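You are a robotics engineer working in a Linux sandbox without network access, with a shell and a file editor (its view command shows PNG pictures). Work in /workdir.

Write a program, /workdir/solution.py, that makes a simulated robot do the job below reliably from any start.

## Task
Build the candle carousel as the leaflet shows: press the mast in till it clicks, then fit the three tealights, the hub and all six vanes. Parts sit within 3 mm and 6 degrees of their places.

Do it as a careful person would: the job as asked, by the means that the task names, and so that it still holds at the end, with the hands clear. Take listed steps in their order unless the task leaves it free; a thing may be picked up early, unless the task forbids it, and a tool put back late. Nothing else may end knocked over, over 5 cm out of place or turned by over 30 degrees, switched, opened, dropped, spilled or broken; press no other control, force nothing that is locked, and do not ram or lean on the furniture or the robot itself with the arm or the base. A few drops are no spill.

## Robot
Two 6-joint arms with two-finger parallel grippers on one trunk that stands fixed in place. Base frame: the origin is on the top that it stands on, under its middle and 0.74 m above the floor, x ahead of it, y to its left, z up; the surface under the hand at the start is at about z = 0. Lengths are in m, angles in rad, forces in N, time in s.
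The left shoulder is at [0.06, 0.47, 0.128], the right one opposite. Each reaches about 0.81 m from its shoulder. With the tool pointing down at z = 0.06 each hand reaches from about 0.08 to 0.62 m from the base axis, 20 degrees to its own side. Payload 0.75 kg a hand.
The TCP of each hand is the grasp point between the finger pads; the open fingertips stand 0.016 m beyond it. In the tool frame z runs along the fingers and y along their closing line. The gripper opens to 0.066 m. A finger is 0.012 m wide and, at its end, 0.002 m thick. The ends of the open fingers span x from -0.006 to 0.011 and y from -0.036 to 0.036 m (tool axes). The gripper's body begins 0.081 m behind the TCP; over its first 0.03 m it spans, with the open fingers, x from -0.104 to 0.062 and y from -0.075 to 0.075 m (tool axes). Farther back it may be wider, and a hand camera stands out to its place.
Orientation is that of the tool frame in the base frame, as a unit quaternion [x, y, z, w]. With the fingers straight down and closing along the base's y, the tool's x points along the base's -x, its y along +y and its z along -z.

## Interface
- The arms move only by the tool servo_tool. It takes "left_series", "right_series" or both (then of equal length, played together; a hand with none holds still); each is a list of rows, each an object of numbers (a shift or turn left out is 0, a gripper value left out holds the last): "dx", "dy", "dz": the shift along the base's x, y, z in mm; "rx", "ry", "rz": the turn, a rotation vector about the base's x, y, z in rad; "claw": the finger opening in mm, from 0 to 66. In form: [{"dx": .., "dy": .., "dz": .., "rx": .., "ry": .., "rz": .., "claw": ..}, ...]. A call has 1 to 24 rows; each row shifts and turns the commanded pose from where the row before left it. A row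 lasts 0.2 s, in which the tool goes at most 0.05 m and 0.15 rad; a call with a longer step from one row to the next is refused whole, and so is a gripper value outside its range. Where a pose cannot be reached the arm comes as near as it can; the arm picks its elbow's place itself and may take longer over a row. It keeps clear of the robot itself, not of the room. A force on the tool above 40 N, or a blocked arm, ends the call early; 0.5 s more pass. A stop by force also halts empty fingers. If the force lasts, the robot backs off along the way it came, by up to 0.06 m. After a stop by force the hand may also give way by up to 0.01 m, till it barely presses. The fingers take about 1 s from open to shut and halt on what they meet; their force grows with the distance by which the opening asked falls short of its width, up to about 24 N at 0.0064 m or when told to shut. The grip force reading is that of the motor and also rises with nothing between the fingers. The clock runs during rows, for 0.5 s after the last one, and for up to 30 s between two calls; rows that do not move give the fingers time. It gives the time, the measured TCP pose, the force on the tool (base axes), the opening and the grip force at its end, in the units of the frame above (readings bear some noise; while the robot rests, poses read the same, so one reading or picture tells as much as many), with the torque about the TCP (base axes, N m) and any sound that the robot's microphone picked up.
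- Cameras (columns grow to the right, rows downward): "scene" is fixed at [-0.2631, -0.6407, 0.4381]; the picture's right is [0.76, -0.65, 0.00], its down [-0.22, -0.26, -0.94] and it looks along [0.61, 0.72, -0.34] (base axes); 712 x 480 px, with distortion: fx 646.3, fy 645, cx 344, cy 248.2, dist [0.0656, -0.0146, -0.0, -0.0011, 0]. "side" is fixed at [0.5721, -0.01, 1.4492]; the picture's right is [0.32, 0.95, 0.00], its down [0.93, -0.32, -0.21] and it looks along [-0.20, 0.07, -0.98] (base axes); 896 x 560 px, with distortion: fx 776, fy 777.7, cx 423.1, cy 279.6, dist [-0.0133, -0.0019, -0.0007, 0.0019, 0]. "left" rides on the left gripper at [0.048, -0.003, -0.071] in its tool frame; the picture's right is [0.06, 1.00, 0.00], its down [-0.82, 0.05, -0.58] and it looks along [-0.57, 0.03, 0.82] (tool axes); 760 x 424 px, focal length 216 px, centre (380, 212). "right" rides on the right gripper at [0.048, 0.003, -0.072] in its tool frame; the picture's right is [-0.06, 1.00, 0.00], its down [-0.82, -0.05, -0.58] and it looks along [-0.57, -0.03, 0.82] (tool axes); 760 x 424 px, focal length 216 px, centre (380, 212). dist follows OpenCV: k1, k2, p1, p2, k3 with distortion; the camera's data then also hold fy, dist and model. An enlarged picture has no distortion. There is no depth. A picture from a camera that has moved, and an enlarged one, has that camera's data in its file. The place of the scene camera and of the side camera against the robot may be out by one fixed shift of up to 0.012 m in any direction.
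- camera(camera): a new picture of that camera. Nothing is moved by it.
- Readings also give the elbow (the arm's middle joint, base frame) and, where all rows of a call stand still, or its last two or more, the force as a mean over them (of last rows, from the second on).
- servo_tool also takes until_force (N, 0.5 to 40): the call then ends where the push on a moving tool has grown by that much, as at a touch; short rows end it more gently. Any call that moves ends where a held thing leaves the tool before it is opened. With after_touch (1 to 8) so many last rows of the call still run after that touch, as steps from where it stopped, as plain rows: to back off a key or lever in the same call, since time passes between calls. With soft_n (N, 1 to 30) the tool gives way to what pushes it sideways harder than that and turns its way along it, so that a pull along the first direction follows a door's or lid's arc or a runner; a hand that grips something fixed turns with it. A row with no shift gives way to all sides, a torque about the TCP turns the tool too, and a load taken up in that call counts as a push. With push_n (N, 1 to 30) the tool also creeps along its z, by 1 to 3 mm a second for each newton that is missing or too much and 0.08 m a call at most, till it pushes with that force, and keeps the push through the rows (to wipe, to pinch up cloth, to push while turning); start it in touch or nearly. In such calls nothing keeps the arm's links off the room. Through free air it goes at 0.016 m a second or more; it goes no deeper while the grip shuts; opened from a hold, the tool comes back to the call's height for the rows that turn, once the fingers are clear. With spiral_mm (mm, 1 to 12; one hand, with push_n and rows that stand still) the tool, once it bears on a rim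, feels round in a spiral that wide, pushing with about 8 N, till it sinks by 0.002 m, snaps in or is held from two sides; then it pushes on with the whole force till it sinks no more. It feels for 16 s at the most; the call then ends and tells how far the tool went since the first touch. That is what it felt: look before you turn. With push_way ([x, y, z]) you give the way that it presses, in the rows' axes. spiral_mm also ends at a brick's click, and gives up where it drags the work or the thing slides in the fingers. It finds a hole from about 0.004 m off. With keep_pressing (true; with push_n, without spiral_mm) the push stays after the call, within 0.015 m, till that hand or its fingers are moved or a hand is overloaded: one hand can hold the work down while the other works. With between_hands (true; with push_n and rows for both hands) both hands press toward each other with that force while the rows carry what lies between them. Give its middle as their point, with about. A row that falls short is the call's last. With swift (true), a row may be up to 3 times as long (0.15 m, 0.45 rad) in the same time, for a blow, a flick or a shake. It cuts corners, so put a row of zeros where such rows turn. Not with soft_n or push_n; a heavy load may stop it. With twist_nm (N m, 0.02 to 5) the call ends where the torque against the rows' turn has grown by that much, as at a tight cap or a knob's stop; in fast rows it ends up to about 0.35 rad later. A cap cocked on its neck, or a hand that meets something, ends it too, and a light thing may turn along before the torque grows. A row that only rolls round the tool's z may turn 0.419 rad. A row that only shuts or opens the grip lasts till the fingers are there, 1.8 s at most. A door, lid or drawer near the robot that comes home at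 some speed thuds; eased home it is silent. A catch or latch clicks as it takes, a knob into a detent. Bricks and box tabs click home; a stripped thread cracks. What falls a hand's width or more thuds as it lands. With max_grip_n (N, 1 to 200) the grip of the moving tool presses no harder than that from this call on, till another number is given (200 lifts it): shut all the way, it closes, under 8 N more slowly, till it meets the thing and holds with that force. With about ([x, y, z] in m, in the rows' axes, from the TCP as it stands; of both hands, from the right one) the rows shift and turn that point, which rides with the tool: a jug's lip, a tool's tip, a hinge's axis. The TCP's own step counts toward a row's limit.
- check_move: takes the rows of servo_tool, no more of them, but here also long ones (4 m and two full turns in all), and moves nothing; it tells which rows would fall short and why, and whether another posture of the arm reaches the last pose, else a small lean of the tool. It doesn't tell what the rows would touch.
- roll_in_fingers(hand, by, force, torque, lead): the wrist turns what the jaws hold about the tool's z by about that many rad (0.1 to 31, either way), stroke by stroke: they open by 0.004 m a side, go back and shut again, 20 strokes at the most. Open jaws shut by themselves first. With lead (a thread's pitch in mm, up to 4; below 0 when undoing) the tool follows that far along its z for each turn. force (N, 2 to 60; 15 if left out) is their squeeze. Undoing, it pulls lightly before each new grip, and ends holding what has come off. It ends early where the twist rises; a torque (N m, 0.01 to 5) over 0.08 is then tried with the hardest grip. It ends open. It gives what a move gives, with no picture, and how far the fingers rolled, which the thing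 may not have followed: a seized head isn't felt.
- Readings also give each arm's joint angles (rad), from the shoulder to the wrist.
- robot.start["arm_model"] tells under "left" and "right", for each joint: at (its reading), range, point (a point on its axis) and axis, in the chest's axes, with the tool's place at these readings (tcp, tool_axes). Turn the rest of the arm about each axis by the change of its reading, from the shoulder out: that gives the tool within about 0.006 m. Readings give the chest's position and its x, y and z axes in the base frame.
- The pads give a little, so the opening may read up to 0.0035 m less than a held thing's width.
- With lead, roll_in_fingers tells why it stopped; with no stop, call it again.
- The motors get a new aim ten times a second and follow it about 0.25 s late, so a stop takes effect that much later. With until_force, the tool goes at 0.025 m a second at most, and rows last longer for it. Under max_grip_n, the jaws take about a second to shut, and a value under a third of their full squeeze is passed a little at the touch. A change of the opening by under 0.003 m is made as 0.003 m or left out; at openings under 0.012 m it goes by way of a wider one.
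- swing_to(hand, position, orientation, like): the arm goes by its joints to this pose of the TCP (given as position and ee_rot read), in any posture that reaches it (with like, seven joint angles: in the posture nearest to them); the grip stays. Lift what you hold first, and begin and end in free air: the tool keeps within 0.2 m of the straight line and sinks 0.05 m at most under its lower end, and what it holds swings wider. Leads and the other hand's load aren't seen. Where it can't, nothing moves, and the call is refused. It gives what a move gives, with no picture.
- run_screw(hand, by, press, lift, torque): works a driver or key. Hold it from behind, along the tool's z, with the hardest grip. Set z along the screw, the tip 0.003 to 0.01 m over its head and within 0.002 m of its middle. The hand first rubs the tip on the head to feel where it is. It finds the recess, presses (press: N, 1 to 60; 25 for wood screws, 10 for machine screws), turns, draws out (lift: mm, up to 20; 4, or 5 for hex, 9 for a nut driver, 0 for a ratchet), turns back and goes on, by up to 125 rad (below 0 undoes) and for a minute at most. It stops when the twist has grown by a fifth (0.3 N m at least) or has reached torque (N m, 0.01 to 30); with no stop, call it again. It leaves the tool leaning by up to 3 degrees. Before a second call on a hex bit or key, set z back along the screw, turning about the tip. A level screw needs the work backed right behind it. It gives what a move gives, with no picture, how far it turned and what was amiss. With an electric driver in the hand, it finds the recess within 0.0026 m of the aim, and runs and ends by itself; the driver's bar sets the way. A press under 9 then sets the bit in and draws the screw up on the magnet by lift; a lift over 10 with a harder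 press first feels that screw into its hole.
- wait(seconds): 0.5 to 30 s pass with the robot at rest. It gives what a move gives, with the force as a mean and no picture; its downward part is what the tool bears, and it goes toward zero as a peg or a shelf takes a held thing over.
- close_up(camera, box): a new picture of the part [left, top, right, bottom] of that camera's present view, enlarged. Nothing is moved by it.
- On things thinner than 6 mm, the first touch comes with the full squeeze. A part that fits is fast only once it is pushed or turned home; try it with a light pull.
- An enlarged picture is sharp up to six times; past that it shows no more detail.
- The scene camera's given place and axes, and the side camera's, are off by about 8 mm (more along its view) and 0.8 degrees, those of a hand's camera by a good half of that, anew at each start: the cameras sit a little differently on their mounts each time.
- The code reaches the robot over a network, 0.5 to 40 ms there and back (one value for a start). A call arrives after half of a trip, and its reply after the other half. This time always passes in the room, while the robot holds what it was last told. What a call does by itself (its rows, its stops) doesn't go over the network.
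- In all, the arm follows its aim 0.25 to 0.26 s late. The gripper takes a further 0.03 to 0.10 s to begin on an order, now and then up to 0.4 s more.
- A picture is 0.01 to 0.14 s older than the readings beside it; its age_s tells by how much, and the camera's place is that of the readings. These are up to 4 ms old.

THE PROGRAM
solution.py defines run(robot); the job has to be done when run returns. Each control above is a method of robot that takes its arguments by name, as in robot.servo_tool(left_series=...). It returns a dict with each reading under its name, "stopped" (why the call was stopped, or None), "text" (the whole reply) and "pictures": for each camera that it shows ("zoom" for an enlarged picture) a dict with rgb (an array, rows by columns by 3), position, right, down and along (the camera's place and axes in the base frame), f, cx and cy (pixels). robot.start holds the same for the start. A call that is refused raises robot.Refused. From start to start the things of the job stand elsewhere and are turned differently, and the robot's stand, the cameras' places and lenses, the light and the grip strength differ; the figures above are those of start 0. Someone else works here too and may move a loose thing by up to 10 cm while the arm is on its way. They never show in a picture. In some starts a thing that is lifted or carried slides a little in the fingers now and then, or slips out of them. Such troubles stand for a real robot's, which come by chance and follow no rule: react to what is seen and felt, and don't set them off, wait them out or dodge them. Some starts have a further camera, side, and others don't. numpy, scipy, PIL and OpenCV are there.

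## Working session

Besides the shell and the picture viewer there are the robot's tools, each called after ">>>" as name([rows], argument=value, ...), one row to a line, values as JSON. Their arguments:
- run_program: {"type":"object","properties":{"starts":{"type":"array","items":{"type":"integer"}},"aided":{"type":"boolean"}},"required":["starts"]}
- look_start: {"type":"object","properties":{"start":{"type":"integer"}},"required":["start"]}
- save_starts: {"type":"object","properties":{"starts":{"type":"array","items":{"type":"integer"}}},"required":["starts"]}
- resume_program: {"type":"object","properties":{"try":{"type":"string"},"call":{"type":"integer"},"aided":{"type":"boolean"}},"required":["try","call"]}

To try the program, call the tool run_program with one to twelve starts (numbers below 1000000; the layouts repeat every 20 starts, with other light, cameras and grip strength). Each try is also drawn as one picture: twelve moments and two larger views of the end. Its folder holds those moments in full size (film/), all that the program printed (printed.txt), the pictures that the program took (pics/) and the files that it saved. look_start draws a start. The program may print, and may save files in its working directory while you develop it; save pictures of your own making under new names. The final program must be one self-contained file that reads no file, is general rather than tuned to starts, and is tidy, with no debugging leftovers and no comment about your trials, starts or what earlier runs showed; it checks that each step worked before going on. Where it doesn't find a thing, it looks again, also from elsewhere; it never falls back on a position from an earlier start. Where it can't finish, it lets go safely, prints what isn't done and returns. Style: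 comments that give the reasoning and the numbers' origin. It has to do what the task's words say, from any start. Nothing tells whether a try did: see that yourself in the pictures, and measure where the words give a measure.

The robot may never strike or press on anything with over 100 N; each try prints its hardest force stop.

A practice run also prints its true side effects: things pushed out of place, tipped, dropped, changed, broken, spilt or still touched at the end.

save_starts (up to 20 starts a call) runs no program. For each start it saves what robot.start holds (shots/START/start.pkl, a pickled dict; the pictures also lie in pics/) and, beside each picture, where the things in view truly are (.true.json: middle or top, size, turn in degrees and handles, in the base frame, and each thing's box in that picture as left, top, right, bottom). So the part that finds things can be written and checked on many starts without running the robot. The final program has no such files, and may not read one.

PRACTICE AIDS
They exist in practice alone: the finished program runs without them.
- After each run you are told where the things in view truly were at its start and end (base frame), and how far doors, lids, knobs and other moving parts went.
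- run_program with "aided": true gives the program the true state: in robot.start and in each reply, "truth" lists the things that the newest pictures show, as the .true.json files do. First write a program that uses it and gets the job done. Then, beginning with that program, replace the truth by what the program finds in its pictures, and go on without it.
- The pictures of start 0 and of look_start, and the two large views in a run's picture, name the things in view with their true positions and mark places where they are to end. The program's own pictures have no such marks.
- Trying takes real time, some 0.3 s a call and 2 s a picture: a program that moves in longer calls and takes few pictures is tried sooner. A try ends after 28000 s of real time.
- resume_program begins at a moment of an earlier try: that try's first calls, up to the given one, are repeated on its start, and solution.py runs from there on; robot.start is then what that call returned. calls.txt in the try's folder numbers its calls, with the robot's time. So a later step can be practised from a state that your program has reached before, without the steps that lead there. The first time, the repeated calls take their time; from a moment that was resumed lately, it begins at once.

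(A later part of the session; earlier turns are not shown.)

```bash
cd /workdir; cat src/g_finding.py src/b_models.py
```

```text
# --------------------------------------------------------------------------
# Finding loose parts, however they lie
# --------------------------------------------------------------------------

# The colour that gives a part away, the middle of that colour on it, and the least vote that a real one gets.
LOOKS = {"vane": (PINK, apply(PETAL, [0.035, 0, 0]), 0.3), "hub": (WOOD, 0.012 * Z, 0.25),
         "mast": (WOOD, 0.06 * Z, 0.2), "tealight": (RED, 0.01 * Z, 0.2)}


def silhouettes(view, things, margin):
    """A mask of where some things show in a view, grown by `margin` pixels."""
    mask = np.zeros(view.size[::-1], np.uint8)
    for thing in things:
        for solid in thing.shape.opaque:
            pixels, depth = view.project(apply(thing.pose, solid.corners))
            if depth.min() > 0.003:
                outline = cv2.convexHull(np.clip(pixels, -2e4, 2e4).round().astype(np.int32))
                cv2.fillConvexPoly(mask, outline, 1)
    return cv2.dilate(mask, np.ones((2 * margin + 1,) * 2, np.uint8)).astype(np.float32)


class Votes:
    """For each small cube over the table: how much it looks pink, wooden or red from all sides.

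    A view votes +1 where it sees the colour and -1 where it sees the bare
    board or table through the cube, so only the parts themselves stay positive.
    """

    CELL = 0.0025
    CHANNEL = {PINK: 0, WOOD: 1, BRASS: 1, GREY: 1, RED: 2, WICK: 2}

    def __init__(self, views, scene, known, low=(-0.42, -0.58), high=(0.2, 0.58, 0.065)):
        self.origin = np.r_[low, -2 * self.CELL]
        nx, ny, nz = self.size = np.ceil((high - self.origin) / self.CELL).astype(int)
        self.cubes = np.zeros((nz, ny, nx, 4), np.float32)
        for view in views:
            self.add(view, scene, known)
        self.cubes /= self.cubes[..., 3:] + 0.3     # a cube that few views show stays near 0
        # The fourth channel now takes the distance from what a part can rest on.
        points = np.stack(np.meshgrid(np.arange(nx), np.arange(ny), [0]), -1)[:, :, 0] * self.CELL + self.origin
        blocks = [(np.abs(points[..., :2] - s.centre[:2]) - np.ptp(s.corners, axis=0)[:2] / 2).max(-1)
                  for s in BLOCKS.solids]
        holes = [(np.abs(points[..., :2] - np.array(at) * MM)).max(-1) for at in HOLDERS + [STAND]]
        blocks = np.maximum(np.min(blocks, axis=0), 6 * MM - np.min(holes, axis=0))
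        for layer in self.cubes:
            layer[..., 3] = np.minimum(scene.floor_gap(points), np.maximum(blocks, points[..., 2] - HOLDER_TOP * MM))
            layer[leaflet_gap(points) < -0.01, :3] = 0      # the parts printed on it are none
            points[..., 2] += self.CELL
        for thing in known:
            (x, y, z), distance = self.around(thing, 5)
            self.cubes[z, y, x, 3] = np.minimum(self.cubes[z, y, x, 3], distance)

    def around(self, thing, margin):
        """The indices of the cubes in a box round a thing, and their distances from it."""
        corners = (apply(thing.pose, thing.shape.corners) - self.origin) / self.CELL
        low, high = np.maximum(corners.min(0) - margin, 0), np.minimum(corners.max(0) + margin + 1, self.size)
        index = np.stack(np.meshgrid(*map(np.arange, low.astype(int), high.astype(int))), -1).reshape(-1, 3)
        return index.T, thing.shape.distance(apply(inverse(thing.pose), index * self.CELL + self.origin))

    def add(self, view, scene, known):
        rays = view.rays(np.stack(np.meshgrid(*map(np.arange, view.size)), -1))
        # Near, steep views count most. Level ones not at all, which also drops what lies behind the camera.
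        weight = np.minimum(0.25 * np.maximum(-rays[..., 2], 0) / view.pose[2, 3], 1) ** 2 * (rays[..., 2] < -0.3)
        weight *= 1 - silhouettes(view, view.blockers, 2)
        unexplained = 1 - silhouettes(view, [scene.blocks] + known, 1)
        bare = np.maximum(view.mask(TEAL), view.mask(WHITE)) * (1 - silhouettes(view, [scene.base], 1))
        votes = [view.mask(colour) * unexplained - bare for colour in (PINK, WOOD, RED)]
        votes[0] += view.mask(PINK) * (1 - unexplained) * (1 - silhouettes(view, known, 1))
        votes = (np.dstack(votes + [np.full_like(bare, 255)]) * weight[..., None] / 255).astype(np.float32)
        lens = np.array([[view.f, 0, view.middle[0]], [0, view.f, view.middle[1]], [0, 0, 1]])
        to_pixels = lens @ inverse(view.pose)[:3] @ frame(self.CELL * np.eye(3), self.origin)
        for k, layer in enumerate(self.cubes):
            plane = np.c_[to_pixels[:, :2], to_pixels[:, 2:] @ [k, 1]]
            layer += cv2.warpPerspective(votes, plane, layer.shape[1::-1], flags=cv2.INTER_LINEAR | cv2.WARP_INVERSE_MAP)
        view.forget()

    def at(self, points):
        index = np.clip(np.rint((points - self.origin) / self.CELL).astype(int), 0, self.size - 1)
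        return self.cubes[index[..., 2], index[..., 1], index[..., 0]]

    def score(self, shape, poses):
        """Mean vote over a shape's skin, less what it sinks into its support or floats above it."""
        points, _, colours = shape.skin(6, True)
        channels = np.array([self.CHANNEL[c] for c in colours])
        shares = 1 / (np.bincount(channels)[channels] * len(set(channels)))
        cubes = self.at(points @ np.swapaxes(poses[:, :3, :3], 1, 2) + poses[:, None, :3, 3])
        gap = cubes[..., 3].min(1)
        return cubes[:, np.arange(len(points)), channels] @ shares - 0.04 * np.maximum(np.abs(gap) / MM - 2.5, 0)

    def peaks(self, colour, count):
        """The middles of the strongest patches of a colour."""
        positive = np.maximum(self.cubes[..., self.CHANNEL[colour]] - 0.15, 0) * (self.cubes[..., 3] > 0)
        plan, found = cv2.GaussianBlur(positive.sum(0), (0, 0), 3), []
        for _ in range(count):
            y, x = np.unravel_index(np.argmax(plan), plan.shape)
            if plan[y, x] < 0.05:
                break
            column = positive[:, max(y - 3, 0):y + 4, max(x - 3, 0):x + 4].sum((1, 2)) + 1e-6
            found.append(np.array([x, y, column @ np.arange(len(column)) / column.sum()]) * self.CELL + self.origin)
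            cv2.circle(plan, (int(x), int(y)), 11, 0, -1)
        return found

    def erase(self, thing):
        """Take back the votes that a found thing accounts for."""
        index, distance = self.around(thing, 3)
        x, y, z = index[:, distance < 3 * MM]
        self.cubes[z, y, x, :3] = np.minimum(self.cubes[z, y, x, :3], 0)

    def poses(self, shape, middle, peak, upright):
        """The best few, distinct poses of a shape whose coloured `middle` is near a peak."""
        rng = np.random.default_rng(0)
        count = 3000
        # Half the guesses lie any way at all, the others about level.
        any_way = np.arange(count)[:, None] % 2 * (not upright)
        lean = rng.normal(size=(count, 3)) * [0.15, 0.15, 0] + any_way * rng.uniform(-math.pi, math.pi, (count, 3)) * X
        spin = rng.uniform(-math.pi, math.pi, (2, count))
        R = about(2, spin[0]) @ Rotation.from_rotvec(lean).as_matrix() @ about(2, spin[1] * (shape is not VANE))
        places = peak + rng.normal(size=(count, 3)) * 4 * MM

        def scored(R, places):
            poses = np.tile(np.eye(4), (len(R), 1, 1))
            poses[:, :3, :3], poses[:, :3, 3] = R, places - R @ middle
            return poses, self.score(shape, poses) - upright * np.maximum(0.95 - R[:, 2, 2], 0) * 5

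        best = np.argsort(-scored(R, places)[1])[:40]
        for size, families in zip(np.geomspace(1, 0.15, 10), (40, 40, 30, 30, 20, 20, 14, 14, 14, 14)):
            best = np.repeat(best[:families], 24)
            steps = rng.normal(size=(len(best), 6)) * size * (np.arange(len(best)) % 24 > 0)[:, None]
            R = Rotation.from_rotvec(0.13 * steps[:, 3:]).as_matrix() @ R[best]
            places = places[best] + 2.5 * MM * steps[:, :3]
            poses, scores = scored(R, places)
            best = scores.reshape(-1, 24).argmax(1) + 24 * np.arange(families)
            best = best[np.argsort(-scores[best])]
        distinct = []
        for k in best[scores[best] > scores[best[0]] - 0.12]:
            if all(pose_change(shape, poses[k], other)[1] > 15 * DEG for other in distinct):
                distinct.append(poses[k])
        return distinct[:4], scores[best[0]]


def pose_change(shape, a, b):
    """How far a shape moves, and how far it turns, leaving out turns that make no difference."""
    distance = np.linalg.norm(apply(a, shape.datum) - apply(b, shape.datum))
    if shape in (HUB, MAST):
        return distance, math.acos(np.clip(a[:3, 2] @ b[:3, 2], -1, 1))
    return distance, apart(a, b)[1]


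def settled(shape, pose, margin=0.0):
    """A part stood on its flat foot where it is: on the board (grown by a margin), on the table, or aslant on both."""
    middle, upright = apply(pose, shape.centre), level(pose)[:3, :3]
    skin, pose = shape.skin(1.5)[0], level(pose)
    for _ in range(3):
        ground = apply(pose, skin[skin[:, 2] < 0.1 * MM])
        ground[:, 2] = BOARD_TOP * np.all(np.abs(ground[:, :2]) < BOARD_HALF + margin, axis=1)
        # It comes to rest on that face of the ground's hull which lies under its middle.
        faces = ConvexHull(np.vstack([ground, middle - Z])).equations
        faces = faces[faces[:, 2] > 0.5]
        heights = (shape.centre[2] - faces[:, :2] @ middle[:2] - faces[:, 3]) / faces[:, 2]
        R = swing(Z, faces[np.argmin(heights), :3]) @ upright
        pose = frame(R, np.r_[middle[:2], heights.min()] - R @ shape.centre)
    return pose


def standing_poses(shape, rough):
    """The ways in which a part may stand at some rough poses."""
    # The votes can't tell where the hub's slots are, nor surely which bulge of a heart is its point,
    # nor whether a foot that is within 3 mm of the board's edge rests on it.
    rough, spins = (rough[:1], (0, 15, 30, 45)) if shape is HUB else (rough[:3], (0, 120, 240))
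    poses = []
    for pose, spin, margin in itertools.product(rough, spins, (0, -3 * MM, 3 * MM)):
        pose = settled(shape, pose @ turn(Z, spin * DEG), margin)
        if all(apart(pose, other)[1] > 6 * DEG for other in poses):
            poses.append(pose)
    return poses


def best_views(views, thing, others, count):
    """The views that show most of a thing."""
    points = apply(thing.pose, thing.shape.outposts())

    def worth(view):
        pixels, depth = view.project(points)
        seen = view.inside(pixels, depth)
        return view.unhidden(points[seen], others).sum() * view.f / np.linalg.norm(points[0] - view.pose[:3, 3])

    worths = np.array([worth(view) for view in views])
    return [views[k] for k in np.argsort(-worths)[:count] if worths[k] > 0.25 * worths.max()]


def best_fit(name, poses, upright, views, votes, others):
    """Of some rough poses, the one that fits the pictures' edges best: (fit, thing)."""
    shape, belief, ranked = SHAPES[name], prior(3 * MM, 0.15), []
    for pose in standing_poses(shape, poses) if upright else poses:
        if upright:
            height, lean = (1 * MM, 2 * DEG) if tilt(pose) > DEG else (0.3 * MM, 0.5 * DEG)
            belief = prior([3 * MM, 3 * MM, height], [lean, lean, 0.15])
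        thing = Thing(name, shape, pose)
        pairs = [(view, thing) for view in best_views(views, thing, others, 5)]
        fit = fit_edges(pairs, [thing], others, (4, 3, 2, 1.5), belief)
        thing.information = fit.information + belief
        ranked.append((fit.agreement + votes.score(shape, thing.pose[None])[0], fit, thing))
    log(name, np.array([r[0] for r in ranked]), "share %.2f" % max(ranked, key=lambda r: r[0])[1].share, thing.pose[:3, 3] / MM)
    return max(ranked, key=lambda entry: entry[0])[1:]


def find_parts(views, scene, wanted, known, **region):
    """Things of the wanted {name: count} that the views show beside the known ones, and places worth a closer look."""
    votes, found = Votes(views, scene, known, **region), []
    # Tealights and the hub look much alike any way up; they are sought fallen only if none stands.
    for name, upright in (("tealight", True), ("vane", False), ("hub", True), ("mast", False), ("hub", False),
                          ("tealight", False)):
        shape, (colour, middle, least) = SHAPES[name], LOOKS[name]
        count = wanted.get(name, 0) - sum(thing.name == name for thing in found)
        peaks = votes.peaks(colour, 2 * count + 2) if count else []
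        guesses = [(*votes.poses(shape, middle, peak, upright), peak) for peak in peaks]
        for _ in range(3 * len(guesses)):
            if not count or not guesses:
                break
            poses, score, peak = guesses.pop(np.argmax([guess[1] for guess in guesses]))
            if score < least:
                break
            # A part found meanwhile may have taken this guess's votes.
            if votes.score(shape, poses[0][None])[0] < score - 0.05:
                guesses.append((*votes.poses(shape, middle, peak, upright), peak))
                continue
            fit, thing = best_fit(name, poses, upright, views, votes, scene.fixed + known + found)
            if fit.share > shape.least_share:
                found.append(thing)
                votes.erase(thing)
                count -= 1
    colours = {LOOKS[name][0] for name, count in wanted.items() if count > sum(thing.name == name for thing in found)}
    return found, [peak for colour in colours for peak in votes.peaks(colour, 2)]
# --------------------------------------------------------------------------
# The kit and the gripper. Sizes are in mm and were measured in close-ups.
# The world frame lies on the table under the middle of the work board.
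# --------------------------------------------------------------------------

TEAL, PINK, WOOD, BRASS, RED, CLEAR, WICK, WHITE, BLACK, GREY = range(1, 11)
BOARD_HALF, BOARD_TOP = np.array([0.16, 0.4]), 0.009
TABLE_HALF = np.array([0.375, 0.65])    # walls stand right behind its far edge and its left end
HOLDERS = [(x, y) for x in (-90, -15, 60) for y in (-135, -260)]
HOLDER_TOP = 26
STAND = (70, 150)
BASE_RADIUS, BASE_HEIGHT = 82.1, 20
BASE_POSE = shift(-0.01, 0, BOARD_TOP)
POCKET_DEPTH, SOCKET_DEPTH = 6, 14
MAST_LENGTH, NEEDLE_LENGTH = 150, 21     # the needle's length within the hub
HUB_TOP, SLOT_RADIUS = 15.6, 20.55
PEG_LENGTH, SHANK_HEIGHT, SHANK_WIDTH = 14, 13.4, 8.9
HALF_POCKET = np.array([(20.3, 0), (17.5, 4), (13.1, 9.1), (8.7, 13.9), (3.7, 18.5), (-1.5, 21.6), (-7, 23.1),
                        (-12.7, 22.4), (-17.4, 19.1), (-19.6, 14), (-18.9, 9.1), (-15.8, 5), (-13.5, 0)])
HALF_CUP = np.array([(18.6, 0), (15.9, 3.5), (11.5, 8.6), (7.2, 13.4), (2.2, 17.8), (-2.9, 20.6), (-8.1, 21.5),
                     (-12.9, 20.3), (-16.5, 17.5), (-18, 13.7), (-17.7, 10), (-15.4, 5.4), (-11.2, 0)])
POCKET, CUP = (np.vstack([half, half[-2:0:-1] * [1, -1]]) for half in (HALF_POCKET, HALF_CUP))
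WAX_HEIGHT, CUP_HEIGHT = 14.5, 18.4
# In the base's frame; the hearts point outward.
POCKETS = [turn(Z, k * 120 * DEG + math.pi) @ shift(0.05, 0, (BASE_HEIGHT - POCKET_DEPTH) * MM) for k in range(3)]
# In the hub's frame; a vane's frame has its origin where the peg meets the shank, x toward the petal.
# The peg's 0.4 mm of play lets the petal droop. Put in so, a vane also doesn't jam as the hub tips under it.
SLOTS = [turn(Z, k * 60 * DEG) @ shift(SLOT_RADIUS * MM, 0, HUB_TOP * MM) @ turn(Y, 1.5 * DEG) for k in range(6)]
# The petal's frame in the vane's: x along its midrib, z normal to it.
PETAL = shift(0.0207, 0, 0.011) @ turn(X, 31.5 * DEG)


def board_shape():
    outline = rectangle(-160, 160, -400, 400)
    return Shape([Solid(prism(outline, 0, 9), TEAL, False)], 5, rim_edges(outline, 9, TEAL))


def blocks_shape():
    """The six vane holders and the mast's stand, which are glued to the board."""
    solids = [Solid(chamfered(rounded(-7, 7, -37, 11, 3) + at, 9, HOLDER_TOP, 0.8), WOOD) for at in HOLDERS]
    solids.append(Solid(chamfered(rounded(-16, 16, -16, 16, 3) + STAND, 9, 27, 0.8), WOOD))
    holes = [e for at in HOLDERS for e in hole_edges(rectangle(-2.8, 2.8, -3.8, 3.8) + at, HOLDER_TOP, 1.2, WOOD)]
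    return Shape(solids, 1.5, holes)


def base_shape():
    holes = hole_edges(ring(5.2, 20), BASE_HEIGHT, 1.2, WHITE)
    for pocket in POCKETS:
        holes += hole_edges(turned(POCKET + [50, 0], yaw(pocket)), BASE_HEIGHT, 1.15, WHITE)
    return Shape([Solid(prism(ring(BASE_RADIUS, 48), 0, BASE_HEIGHT), WHITE)], 2, holes)


def mast_shape():
    return Shape([Solid(lathe([(4, 0), (5, 1), (5, 14.5)], 24), BRASS),
                  Solid(lathe([(11, 14), (11, 16.8), (6.3, 21.6)], 24), BRASS),
                  Solid(lathe([(6.25, 15), (6.25, 127.5), (4.2, 129)], 24), BRASS),
                  Solid(lathe([(2, 128), (2, 147), (0.3, 150)], 12), GREY)], 1.5)


def hub_shape():
    slot = rectangle(SLOT_RADIUS - 3.7, SLOT_RADIUS + 3.7, -2.75, 2.75)
    holes = [e for k in range(6) for e in hole_edges(turned(slot, k * 60 * DEG), HUB_TOP, 1.25, WOOD)]
    return Shape([Solid(lathe([(27.1, 0), (28.1, 1), (28.1, HUB_TOP - 1), (27.1, HUB_TOP)], 48), WOOD),
                  Solid(lathe([(7.5, 5), (7.5, 30.5), (4.9, 33.7), (3.7, 34)], 24), WOOD)], 1, holes)


def vane_shape():
    t = np.arange(28) * 2 * math.pi / 28
    petal = np.c_[33 * (1 - np.cos(t)), 16.43 * np.sin(t) * (1 - 0.3 * np.cos(t))]
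    return Shape([Solid(box(-4.45, 35.5, -SHANK_WIDTH / 2, SHANK_WIDTH / 2, 0, SHANK_HEIGHT), WOOD),
                  Solid(chamfered(rectangle(-3.5, 3.5, -2.5, 2.5), 1, -PEG_LENGTH, 1), WOOD),
                  Solid(apply(PETAL, prism(petal, -0.85, 0.85) * MM) / MM, PINK)], 1)


def tealight_shape():
    """Red wax in a clear, tapering cup. The bright red ends at the wax's far edge, and at the cup's near rim."""
    halves = (slice(0, 13), list(range(12, 24)) + [0])
    wax = CUP * [1, 0.975] - np.minimum(CUP[:, :1], 0) * [0.025, 0]
    edges = (wall_edges(wax, WAX_HEIGHT, 1, RED) + wall_edges(CUP, CUP_HEIGHT, -1, RED)
             + wall_edges(grown(CUP, 1.05), CUP_HEIGHT, 1, CLEAR) + wall_edges(grown(CUP, -1), 0, -1, CLEAR))
    return Shape([Solid(prism(grown(CUP, 0.3)[half], 0, CUP_HEIGHT), None, False) for half in halves]
                 + [Solid(prism(grown(CUP, -1)[half], 1, WAX_HEIGHT), RED, False) for half in halves]
                 + [Solid(prism(ring(0.8, 20) - [0.7, 0], WAX_HEIGHT, 24), WICK)], 1, edges)


TIP = np.array([0.00355, 0, 0.0157])    # between the ends of the fingers, in the tool frame
WIDE_OPEN = 0.066


def finger_section(z):
    """A finger tapers to 10 x 1.6 mm; its inner face leans by 6 degrees, so that the tips meet first."""
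    back = TIP[2] / MM - z
    return at_height(rectangle(-1.4 - 0.377 * back, 8.5 + 0.199 * back, 0.108 * back, 1.6 + 0.448 * back), z)


@functools.cache
def fingers_shape(opening_mm):
    solids = []
    for side in (1, -1):
        def placed(points):
            return (points + [0, opening_mm / 2, 0]) * [1, side, 1]
        end = Solid(placed(np.vstack([finger_section(15.7), finger_section(-26)])), BLACK)
        end.edges = [e[:4] + (False,) + e[5:] for e in end.edges if max(e[0][2], e[1][2]) > 0]
        shoulder = np.vstack([finger_section(-26), at_height(rectangle(-24, 21.5, 6, 25.5), -42)])
        heel = np.vstack([shoulder[4:], box(-27.5, 30, 7.3, 29, -63, -51)])
        solids += [end] + [Solid(placed(p), BLACK, False) for p in (shoulder, heel, box(-20, 22, 8.4, 29, -82, -62))]
    return Shape(solids, 1.5)


def gripper_shape():
    """Rail, motor, wrist, hand camera with its stalk, and the housing opposite to it."""
    boxes = [(-40, 32, -75, 75, -108, -80), (-42, 34, -24, 24, -146, -108), (-40, 40, -40, 40, -230, -146),
             (39, 63, -11, 11, -100, -73), (30, 42, -4, 4, -92, -82),
             (-105, -56, -24, 24, -138, -84), (-60, -38, -16, 16, -134, -106)]
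    return Shape([Solid(box(*b), BLACK, False) for b in boxes], 1)


BOARD, BLOCKS, BASE, MAST, HUB, VANE, TEALIGHT, GRIPPER = (
    board_shape(), blocks_shape(), base_shape(), mast_shape(), hub_shape(), vane_shape(), tealight_shape(),
    gripper_shape())
SHAPES = {"mast": MAST, "tealight": TEALIGHT, "hub": HUB, "vane": VANE}
VANE.entry, VANE.datum, VANE.least_share = -PEG_LENGTH * MM * Z, np.zeros(3), 0.52
# Brass and glass show their outlines poorly.
MAST.least_share, MAST.fuzz = 0.4, 0.3 * MM
TEALIGHT.least_share, TEALIGHT.fuzz = 0.45, 0.3 * MM
```

```bash
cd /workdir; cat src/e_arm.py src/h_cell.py
```

```text
# --------------------------------------------------------------------------
# Moving an arm exactly, although its joints are soft and stick
# --------------------------------------------------------------------------

class Trouble(Exception):
    """A step did not work out; the caller looks again and tries anew."""


ROW_SHIFT, ROW_TURN, ROWS_A_CALL = 0.045, 0.14, 24     # just under servo_tool's limits


def pose_from_reading(position, quaternion):
    q = unit(np.array(quaternion, float))
    return frame(rot(2 * math.atan2(np.linalg.norm(q[:3]), q[3]) * unit(q[:3])), position)


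def camera_pose(picture):
    return orthonormal(frame(np.c_[picture["right"], picture["down"], picture["along"]], picture["position"]))


def joint_axes(base, q):
    """Directions of the six joint axes, a point on each, and the link poses."""
    upper, fore, wrist, tool = poses = links(base, q)
    axes = np.array([base[:3, 2], upper[:3, 1], upper[:3, 1], fore[:3, 2], wrist[:3, 1], tool[:3, 2]])
    return axes, poses[[0, 0, 1, 2, 2, 2], :3, 3], poses


def gravity_torques(q):
    """Rough torques of the links' weight (N m); the masses are guesses that only scale the sag."""
    axes, points, poses = joint_axes(np.eye(4), q)
    torques = np.zeros(6)
    for joints, mass, at in ((2, 0.8, 0.66 * points[2]), (3, 0.7, (points[2] + points[3]) / 2),
                             (6, 0.9, apply(poses[3], [-0.01, 0, -0.11]))):
        torques[:joints] += 9.81 * mass * stack_dot(np.cross(Z, at - points), axes)[:joints]
    return torques


class Lag:
    """How far each joint stays behind its command: a sag, plus a dead band on the side it came from.

    Both are followed by a small Kalman filter per joint; the starting values
    were measured with slow steps to and fro.
    """

    SAG = np.array([0, -2.8, -2.5, -12, -8, -8]) * 1e-3      # rad per N m

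    def __init__(self):
        self.state = np.c_[np.zeros(6), np.array([2, 10.5, 7, 2.5, 3, 2]) * 1e-3]
        self.spread = np.array([np.diag([0.004 ** 2, 0.001 ** 2])] * 6)

    @property
    def band(self):
        return self.state[:, 1]

    def sag(self, q):
        return self.SAG * gravity_torques(q) + self.state[:, 0]

    def learn(self, q, lag, direction, distance):
        """`direction` is +-1 for joints that have just slid slowly, else 0."""
        self.spread[:, 0, 0] += 0.0003 ** 2 + (0.003 * min(distance, 1.0)) ** 2
        surprise = lag - self.sag(q) - direction * self.band
        for j in range(6):
            if direction[j]:
                h = np.array([1, direction[j]])
                gain = self.spread[j] @ h / (h @ self.spread[j] @ h + 0.002 ** 2)
                self.state[j] += gain * surprise[j]
                self.spread[j] -= np.outer(gain, h @ self.spread[j])
            else:
                self.state[j, 0] += surprise[j] - np.clip(surprise[j], -self.band[j] - 0.004, self.band[j] + 0.004)
        self.state[:, 1] = np.clip(self.band, 0.001, 0.025)


class Arm:
    """One arm. `q` and `pose` are true (calibrated) values; `command` is in the motors' own terms."""

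    def __init__(self, robot, side):
        self.robot, self.side = robot, side
        start = robot.start
        self.shoulder = frame(np.array(start["chest axes"]).T, start["chest position"]) @ shift(0.06, -0.47 * SIDE[side])
        self.shoulder = orthonormal(self.shoulder)
        self.other = None
        self.held = self.grip = None    # the thing in the fingers, and its pose in the tool frame
        self.grasp = None
        self.unsure = False             # whether that pose is in doubt
        self.snapped = False            # whether a catch has been heard
        self.casts = []
        self.lag = Lag()
        self.note(start)
        self.calibration = Calibration(self.shoulder, inverse(self.read_pose) @ camera_pose(start["pictures"][side]))
        self.command = None

    def note(self, reply):
        self.reply = reply
        self.read_pose = pose_from_reading(reply[self.side + "_position"], reply[self.side + "_ee_rot"])
        self.opening = reply[self.side + "_opening"]
        s = SIDE[self.side]
        coarse = np.array(reply[self.side + "_joint angles"])[[0, 1, 3, 4, 5, 6]] * [s, 1, 1, s, 1, s]
        # The pose reads finer than the joints, but near a straight wrist it doesn't tell the two rolls apart.
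        fine = solve(self.shoulder, self.read_pose, np.sign(coarse[4]) or 1)
        self.read_angles = fine if np.all(np.abs(fine - coarse) < 0.03) else coarse

    @property
    def q(self):
        return self.read_angles + self.calibration.offsets

    @property
    def pose(self):
        return self.calibration.tool(self.read_angles)

    def tool(self, q):
        return links(self.calibration.base, q)[..., 3, :, :]

    def angles(self, poses, flip=None):
        """True joint angles for true tool poses; NaN where out of reach or too near a joint's end."""
        q = solve(self.calibration.base, poses, flip or np.sign(self.q[4]) or 1)
        read = q - self.calibration.offsets
        usable = np.all((read > LOWEST + END_MARGIN) & (read < HIGHEST - END_MARGIN), axis=-1)
        # A nearly straight elbow or wrist turns small corrections into wide swings.
        usable = np.array(usable & (read[..., 2] > 0.48) & (np.abs(read[..., 4]) > 0.25))
        folded = usable & (read[..., 2] > 2)
        usable[folded] = self_gap(read[folded]) > 0.003
        return np.where(usable[..., None], q, np.nan)

    def call(self, method, **arguments):
        try:
            reply = method(**arguments)
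        except self.robot.Refused as refusal:
            raise Trouble("the robot refused a move: %s" % refusal) from None
        self.snapped |= "heard: snap" in reply["text"]
        for arm in (self, self.other):
            arm.note(reply)
            if arm.held:
                arm.held.pose = arm.pose @ arm.grip
        return reply

    def anchor(self):
        """Make the command known exactly: rows are relative to it, but no reading tells it."""
        self.command = self.read_angles + self.lag.sag(self.q)
        pose = links(self.shoulder, self.command)[3]
        half = rot_vector(pose[:3, :3]) / 2
        quaternion = np.r_[math.sin(np.linalg.norm(half)) * unit(half), math.cos(np.linalg.norm(half))]
        self.call(self.robot.swing_to, hand=self.side, position=pose[:3, 3].tolist(), orientation=quaternion.tolist(),
                  like=list(self.reply[self.side + "_joint angles"]))

    def send(self, commands, opening=None):
        """One row for each set of commanded angles."""
        poses = links(self.shoulder, np.vstack([self.command, commands]))[:, 3]
        rows = []
        for a, b in zip(poses, poses[1:]):
            step = difference(a, b)
            count = 1 + int(max(np.linalg.norm(step[:3]) / 0.0495, np.linalg.norm(step[3:]) / 0.149))
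            values = (step * [1e3, 1e3, 1e3, 1, 1, 1] / count).tolist()
            rows += [dict(zip(("dx", "dy", "dz", "rx", "ry", "rz"), values)) for _ in range(count)]
        if opening is not None:
            rows[0]["claw"] = min(66.0, max(0.0, opening / MM))
        for first in range(0, len(rows), ROWS_A_CALL):
            series = {self.side + "_series": rows[first:first + ROWS_A_CALL]}
            reply = self.call(self.robot.servo_tool, **series)
            if reply["stopped"] or "as far as the arm can" in reply["text"]:
                log("cut short", [t for t in reply["text"].split("\n") if "as far as" in t], reply["stopped"], self.side, self.read_angles)
                self.anchor()
                raise Trouble("a move was cut short: %s" % (reply["stopped"] or "out of reach"))
        self.command = commands[-1]

    def rows_between(self, a, b, speed):
        """Angles from a to b, evenly spaced so that no row is too long."""
        poses = self.tool(np.linspace(a, b, 13))
        steps = np.array([apart(p, n) for p, n in zip(poses, poses[1:])])
        count = max(12 * (steps / [ROW_SHIFT, ROW_TURN]).max() / speed, np.abs(b - a).max() / 0.3)
        return np.linspace(a, b, max(1, math.ceil(count)) + 1)[1:]

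    def follow(self, path, opening=None, rest=1):
        """Go through closely spaced true angles, leading each joint by its lag; then rest for some rows."""
        before, command = self.q, self.command
        direction, commands = np.zeros(6), []
        for q, move in zip(path, np.diff(np.vstack([before, path]), axis=0)):
            direction = np.where(np.abs(move) > 1e-4, np.sign(move), direction)
            lead = self.lag.sag(q) + direction * self.lag.band
            command = np.where(direction != 0, q - self.calibration.offsets + lead, command)
            commands.append(command)
        self.send(np.array(commands + [command] * rest), opening)
        gone = self.q - before
        self.lag.learn(self.q, command - self.read_angles, direction * (np.abs(gone) > 0.002), np.linalg.norm(gone))

    def line(self, goal, step):
        """True angles along a straight line of the tool, `step` (m) apart."""
        start = self.pose
        d = difference(start, goal)
        count = math.ceil(max(np.linalg.norm(d[:3]) / step, np.linalg.norm(d[3:]) / min(8 * step, 0.11), 1))
        poses = np.array([moved(start, d * k / count) for k in range(1, count + 1)])
        path = solve(self.calibration.base, poses, np.sign(self.q[4]) or 1)
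        read = path - self.calibration.offsets
        if not (np.all((read > LOWEST + END_MARGIN / 3) & (read < HIGHEST - END_MARGIN / 3))
                and np.abs(np.diff(np.vstack([self.q, path]), axis=0)).max() < 0.5):
            raise Trouble("a short straight move is out of reach")
        return path

    def spare_big_joints(self, path, point):
        """Leave out joint moves that are too small to be made, and let the wrist make up for them.

        A joint slips by 3 to 5 mrad at the least. At the waist that is 2 mm,
        at the wrist under 1 mm, for a lean that doesn't matter.
        """
        now = self.q
        stay = np.abs(path - now).max(0) < [0.006, 0.004, 0.004, 0, 0, 0.008]
        path = np.where(stay, now, path), path[-1]
        goal, (axes, points, poses) = self.tool(path[1]), joint_axes(self.calibration.base, path[0][-1])
        at = apply(poses[3], point)
        weights = 1 / np.array([0.3 * MM, 0.3 * MM, 1 * MM, 0.015, 0.015, 0.015])
        slope = np.c_[np.cross(axes, at - points), axes].T * weights[:, None] * ~stay
        miss = np.r_[apply(goal, point) - at, difference(poses[3], goal)[3:]] * weights
        change = np.linalg.solve(slope.T @ slope + np.eye(6) / 0.03 ** 2, slope.T @ miss)
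        path = path[0] + np.linspace(0, 1, len(path[0]) + 1)[1:, None] * change
        return np.where(np.abs(path - now).max(0) < 0.0015, now, path)

    def go(self, goal, step=0.012, within=None, point=TIP, **options):
        """Move straight to a pose; with `within` (m), correct till `point` of the tool is that near."""
        self.follow(self.spare_big_joints(self.line(goal, step), point), **options)
        for _ in range(4 if within else 0):
            if self.miss(goal, point) < within:
                break
            self.follow(self.spare_big_joints(self.line(goal, step), point))

    def miss(self, goal, point=TIP):
        """How far a point of the tool is from where it should be; height counts half."""
        return np.linalg.norm((apply(self.pose, point) - apply(goal, point)) * [1, 1, 0.5])
# --------------------------------------------------------------------------
# Both arms in the scene: travelling, looking, and the opening survey
# --------------------------------------------------------------------------

# Tool poses for the right arm in the robot's frame (mirrored for the left): x, y, z (m), then its
# turn about the vertical and its leans about its own y and x (degrees). They were chosen so that
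# every place in reach is seen from several sides, and every joint swings far enough to tell its
# offset from the others'. All keep the arm above the mast, and clear of the leaflet and the wall.
SURVEY = [(0.26, -0.20, 0.30, -10, -5, -5), (0.15, -0.11, 0.25, 20, -5, -20), (0.15, -0.09, 0.23, -30, 20, -25),
          (0.42, -0.33, 0.25, -135, 35, 30), (0.18, -0.37, 0.22, -40, 10, -27), (0.22, -0.43, 0.18, 35, 0, -25),
          (0.37, -0.06, 0.23, 165, 35, -5), (0.44, -0.38, 0.23, 170, -5, 0)]
PARKED = (0.28, -0.42, 0.28, 0, 0, 0)
ARMS_APART = 0.06       # leaves room for the short straight moves, which don't mind the other arm


def hand_things(arm):
    return [Thing("fingers", fingers_shape(round(arm.opening / MM)), arm.pose), Thing("gripper", GRIPPER, arm.pose)]


def board_agreement(view, poses, pixels, teal):
    """For stacked camera poses: how well teal pixels fall on the bare board, and the others off it."""
    rays = np.c_[(pixels - view.middle) / view.f, np.ones(len(pixels))] @ np.swapaxes(poses[:, :3, :3], 1, 2)
    eyes = poses[:, None, :3, 3]
    slope = rays[..., :2] / np.maximum(-rays[..., 2:], 0.05)
    on_board = -(np.abs(eyes[..., :2] + slope * (eyes[..., 2:] - BOARD_TOP)) - BOARD_HALF).max(-1)
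    off_base = np.linalg.norm(eyes[..., :2] + slope * (eyes[..., 2:] - 0.02) - [-0.01, 0], axis=-1) - 0.088
    return np.clip(np.minimum(on_board, off_base) / 0.006, -1, 1) @ teal / len(pixels)


def search_camera(view, spread):
    """A rough camera pose from the board's outline alone, by a narrowing random search."""
    rng = np.random.default_rng(0)
    pixels = rng.integers(0, view.size, (2500, 2))
    pixels = pixels[view.mask(BLACK)[pixels[:, 1], pixels[:, 0]] < 100][:1200]
    teal = view.mask(TEAL)[pixels[:, 1], pixels[:, 0]] / 127.5 - 1
    steps = rng.normal(size=(600, 6)) * spread
    for _ in range(9):
        poses = np.array([moved(view.pose, step) for step in steps])
        score = board_agreement(view, poses, pixels, teal) - 0.001 * ((steps / spread) ** 2).sum(1)
        best = steps[np.argsort(-score)[:25]]
        steps = np.vstack([best[:5], rng.multivariate_normal(best.mean(0), 1.5 * np.cov(best.T), 200)])
    return moved(view.pose, best[0])


class Cell:
    def __init__(self, robot):
        self.robot = robot
        self.arms = self.left, self.right = Arm(robot, "left"), Arm(robot, "right")
        self.left.other, self.right.other = self.right, self.left
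        self.scene = Scene(self.arms)

    def posture(self, arm, x, y, z, spin, lean_y, lean_x):
        s = SIDE[arm.side]
        R = rot(s * spin * DEG * Z) @ DOWN @ rot(np.array([s * lean_x, lean_y, 0]) * DEG)
        return arm.angles(arm.calibration.base @ inverse(arm.shoulder) @ frame(R, (x, s * y, z)))

    def travel(self, arm, goal, opening=None, meeting=False):
        """Take the arm to these angles by a clear route; the other arm makes way unless they are to meet."""
        widest = max(arm.opening, opening or 0)
        if not meeting and ball_gap(*arm_balls(arm, goal, widest), *arm_balls(arm.other, arm.other.q)) < ARMS_APART:
            self.park(arm.other, make_way=False)
        way = self.scene.route(arm, goal, widest)
        if way is None and not meeting and self.scene.route(arm, goal, widest, other=False):
            self.park(arm.other, make_way=False)
            way = self.scene.route(arm, goal, widest)
        if way is None:
            raise Trouble("no clear route")
        self.drive(arm, way, opening)

    def drive(self, arm, way, opening=None):
        path = []
        for a, b in zip([arm.q] + way, way):
            # Each stretch eases out, so that the lagging arm cuts no corner and comes to rest evenly.
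            rows = np.vstack([a, arm.rows_between(a, b, 1.0)])
            path += list(rows[1:-1]) + [b + 0.3 * (rows[-2] - b), b]
        arm.follow(np.array(path), opening)

    def park(self, arm, make_way=True):
        goal = self.posture(arm, *PARKED)
        if np.abs(goal - arm.q).max() > 0.05:
            if make_way:
                return self.travel(arm, goal)
            way = self.scene.route(arm, goal)
            if way is None:
                raise Trouble("the arms are in each other's way")
            self.drive(arm, way)

    def look(self, arm, at=None, radius=0.0):
        """A picture from the hand's camera; given a ball (m), an enlarged one of just that."""
        if at is None:
            picture = self.robot.camera(camera=arm.side)["pictures"][arm.side]
            arm.casts += filter(None, [colour_cast(picture["rgb"])])
        else:
            whole = self.robot.start["pictures"][arm.side]
            size = np.array(whole["rgb"].shape[1::-1])
            x, y, depth = apply(inverse(arm.pose @ arm.calibration.mount), at)
            depth = max(depth, 0.02)
            # Enlarged pictures gain detail up to six times.
            half = size / 2 * np.clip(2 * whole["f"] * radius / depth / size[1], 1 / 6, 1)
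            middle = np.clip(whole["f"] * np.array([x, y]) / depth + [whole["cx"], whole["cy"]], half, size - half)
            box_px = np.r_[middle - half, middle + half].round().astype(int).tolist()
            picture = self.robot.close_up(camera=arm.side, box=box_px)["pictures"]["zoom"]
        return self.view_of(arm, picture)

    def view_of(self, arm, picture):
        view = View(picture, arm.pose @ arm.calibration.mount, np.median(arm.casts or [(0, 0)], axis=0))
        view.arm, view.read_angles = arm, arm.read_angles
        view.blockers = [hand_things(a)[0] for a in self.arms] + hand_things(arm.other)[1:]
        return view

    def in_view(self, arm, thing):
        """Whether a hand's camera would show a thing well from where it is."""
        view = self.view_of(arm, self.robot.start["pictures"][arm.side])
        points = apply(thing.pose, thing.shape.outposts())
        pixels, depth = view.project(points)
        seen = view.inside(pixels, depth, 20) & view.unhidden(points, [t for t in self.scene.things if t is not thing])
        return np.linalg.norm(view.pose[:3, 3] - thing.middle) < 0.27 and seen.mean() > 0.55

    def viewpoint(self, arm, thing, back, lean=(0, 45), unlike=()):
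        """Angles from which the hand's camera sees a thing well, from a direction unlike some others."""
        at = thing.middle
        R = np.array([rot(tip * DEG * heading(azimuth)) @ DOWN @ rot(spin * DEG * Z)
                      for tip in range(lean[0], lean[1] + 1, 15) for azimuth in range(0, 360, 30)
                      for spin in range(0, 360, 45)])
        tools = np.tile(np.eye(4), (len(R), 1, 1))
        tools[:, :3, :3], tools[:, :3, 3] = R, at - back * R[:, :, 2]
        q = arm.angles(tools, 1)
        usable = np.flatnonzero(~np.isnan(q).any(1))
        if not len(usable):
            return None
        usable = usable[self.scene.arm_gap(arm, q[usable], other=False) > ROUTE_MARGIN]
        others = [t for t in self.scene.things if t is not thing]
        if arm.other.held is thing:
            usable = usable[ball_gap(*arm_balls(arm, q[usable]), *arm_balls(arm.other, arm.other.q)) > ARMS_APART]
            others += hand_things(arm.other)
        q, eyes = q[usable], (tools[usable] @ arm.calibration.mount)[:, :3, 3]
        cost = awkwardness(q) + 0.03 * np.linalg.norm((q - arm.q) * ROWS_PER_RAD, axis=1)
        for eye in unlike:
            cost += 3 * (unit(eyes - at) @ unit(eye - at)).clip(0) ** 4
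        points = apply(thing.pose, thing.shape.outposts())
        best = np.argsort(cost)[:25]
        for k in best:
            cost[k] += 4 * (1 - unhidden(eyes[k], points, others).mean())
        return q[best[np.argmin(cost[best])]] if len(best) else None

    def localise(self, view, roughly):
        """Fit the camera to the board and what is fixed on it. Gives the fit."""
        fixed, things = self.scene.fixed, self.scene.things
        expected, tool = view.pose, view.blockers[self.arms.index(view.arm)]
        movers = [view, tool]
        if roughly:
            motion = search_camera(view, np.array([0.02, 0.02, 0.008, 0.06, 0.06, 0.06])) @ inverse(view.pose)
            view.pose, tool.pose = motion @ view.pose, motion @ tool.pose
            fit_edges([(view, t) for t in fixed[::2]], movers, things, (20, 12, 8), prior(0.02, 0.1), expected)
        return fit_edges([(view, t) for t in fixed], movers, things, (8, 5, 3, 2, 2, 1), prior(0.02, 0.1), expected)

    def calibrate_with(self, view):
        calibration = view.arm.calibration
        expected = view.pose
        fit = self.localise(view, len(calibration.sightings) < 3)
        if fit.share < 0.5 and len(calibration.sightings) >= 3:
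            self.repose(view)
            fit = self.localise(view, True)
        log(view.arm.side, "share %.2f" % fit.share, fit.count, np.array(apart(expected, view.pose)) / [MM, DEG])
        if fit.share >= 0.45 and fit.count > 100:
            calibration.sightings.append((view.read_angles, view.pose, fit.information))
            calibration.refit()
        else:
            self.repose(view)

    def repose(self, view):
        """Put a view where the present calibration says it was."""
        tool = view.arm.calibration.tool(view.read_angles)
        view.pose = tool @ view.arm.calibration.mount
        view.blockers[self.arms.index(view.arm)].pose = tool

    def find_board(self, views):
        """Move the world's origin from the robot to the board's middle, as the first pictures show it."""
        guesses = []
        for view in views:
            seen_from = view.pose
            view.pose = shift(-0.35) @ seen_from      # only the middle of the search: the board is within reach
            guesses.append(search_camera(view, np.array([0.08, 0.1, 0.008, 0.06, 0.06, 0.1]))[:2, 3] - seen_from[:2, 3])
        log("board", guesses)
        for arm in self.arms:
            arm.calibration.nominal_base = shift(*np.mean(guesses, axis=0)) @ arm.shoulder
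            arm.calibration.adopt(arm.calibration.errors)

    def sight_fingers(self, arm, views):
        """The board can't tell how the camera is turned about the tool's axis; the fingers in its picture do."""
        fingers = Thing("fingers", fingers_shape(round(arm.opening / MM)), np.eye(4))
        views = [copy.copy(view) for view in views]
        for view in views:
            view.pose, view.blockers = arm.calibration.mount, []
        fit = fit_edges([(view, fingers) for view in views], views, [], (4, 3, 2, 1, 0.5), prior(0.002, 0.02))
        log("fingers", fit.share, difference(arm.calibration.mount, views[0].pose) * 1e3, np.array(fit.doubt()) * 1e3)
        if fit.share > 0.4:
            arm.calibration.finger_sighting = views[0].pose, fit.information / len(views)
            arm.calibration.refit()

    def sweep(self, arm, postures):
        """Views from those of some postures that are free; each one also improves the calibration."""
        views = []
        for posture in postures:
            goal = self.posture(arm, *posture)
            if not np.isnan(goal).any() and self.scene.arm_gap(arm, goal[None], other=False)[0] > ROUTE_MARGIN:
                with contextlib.suppress(Trouble):
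                    self.travel(arm, goal)
                    views.append(self.look(arm))
                    self.calibrate_with(views[-1])
        return views

    def survey(self):
        """Look over the table with both hands' cameras, and calibrate the arms on the way. Gives the views."""
        views = []
        for arm in self.arms:
            arm.anchor()
            # The board isn't found yet, but this way only rises, and the hands start above the mast.
            self.drive(arm, [self.posture(arm, *SURVEY[0])], WIDE_OPEN)
            views.append(self.look(arm))
        self.find_board(views)
        for view in views:
            self.repose(view)
            self.calibrate_with(view)
        for arm in self.arms:
            views += self.sweep(arm, SURVEY[1:])
            self.sight_fingers(arm, [view for view in views if view.arm is arm][:4])
        return views
```

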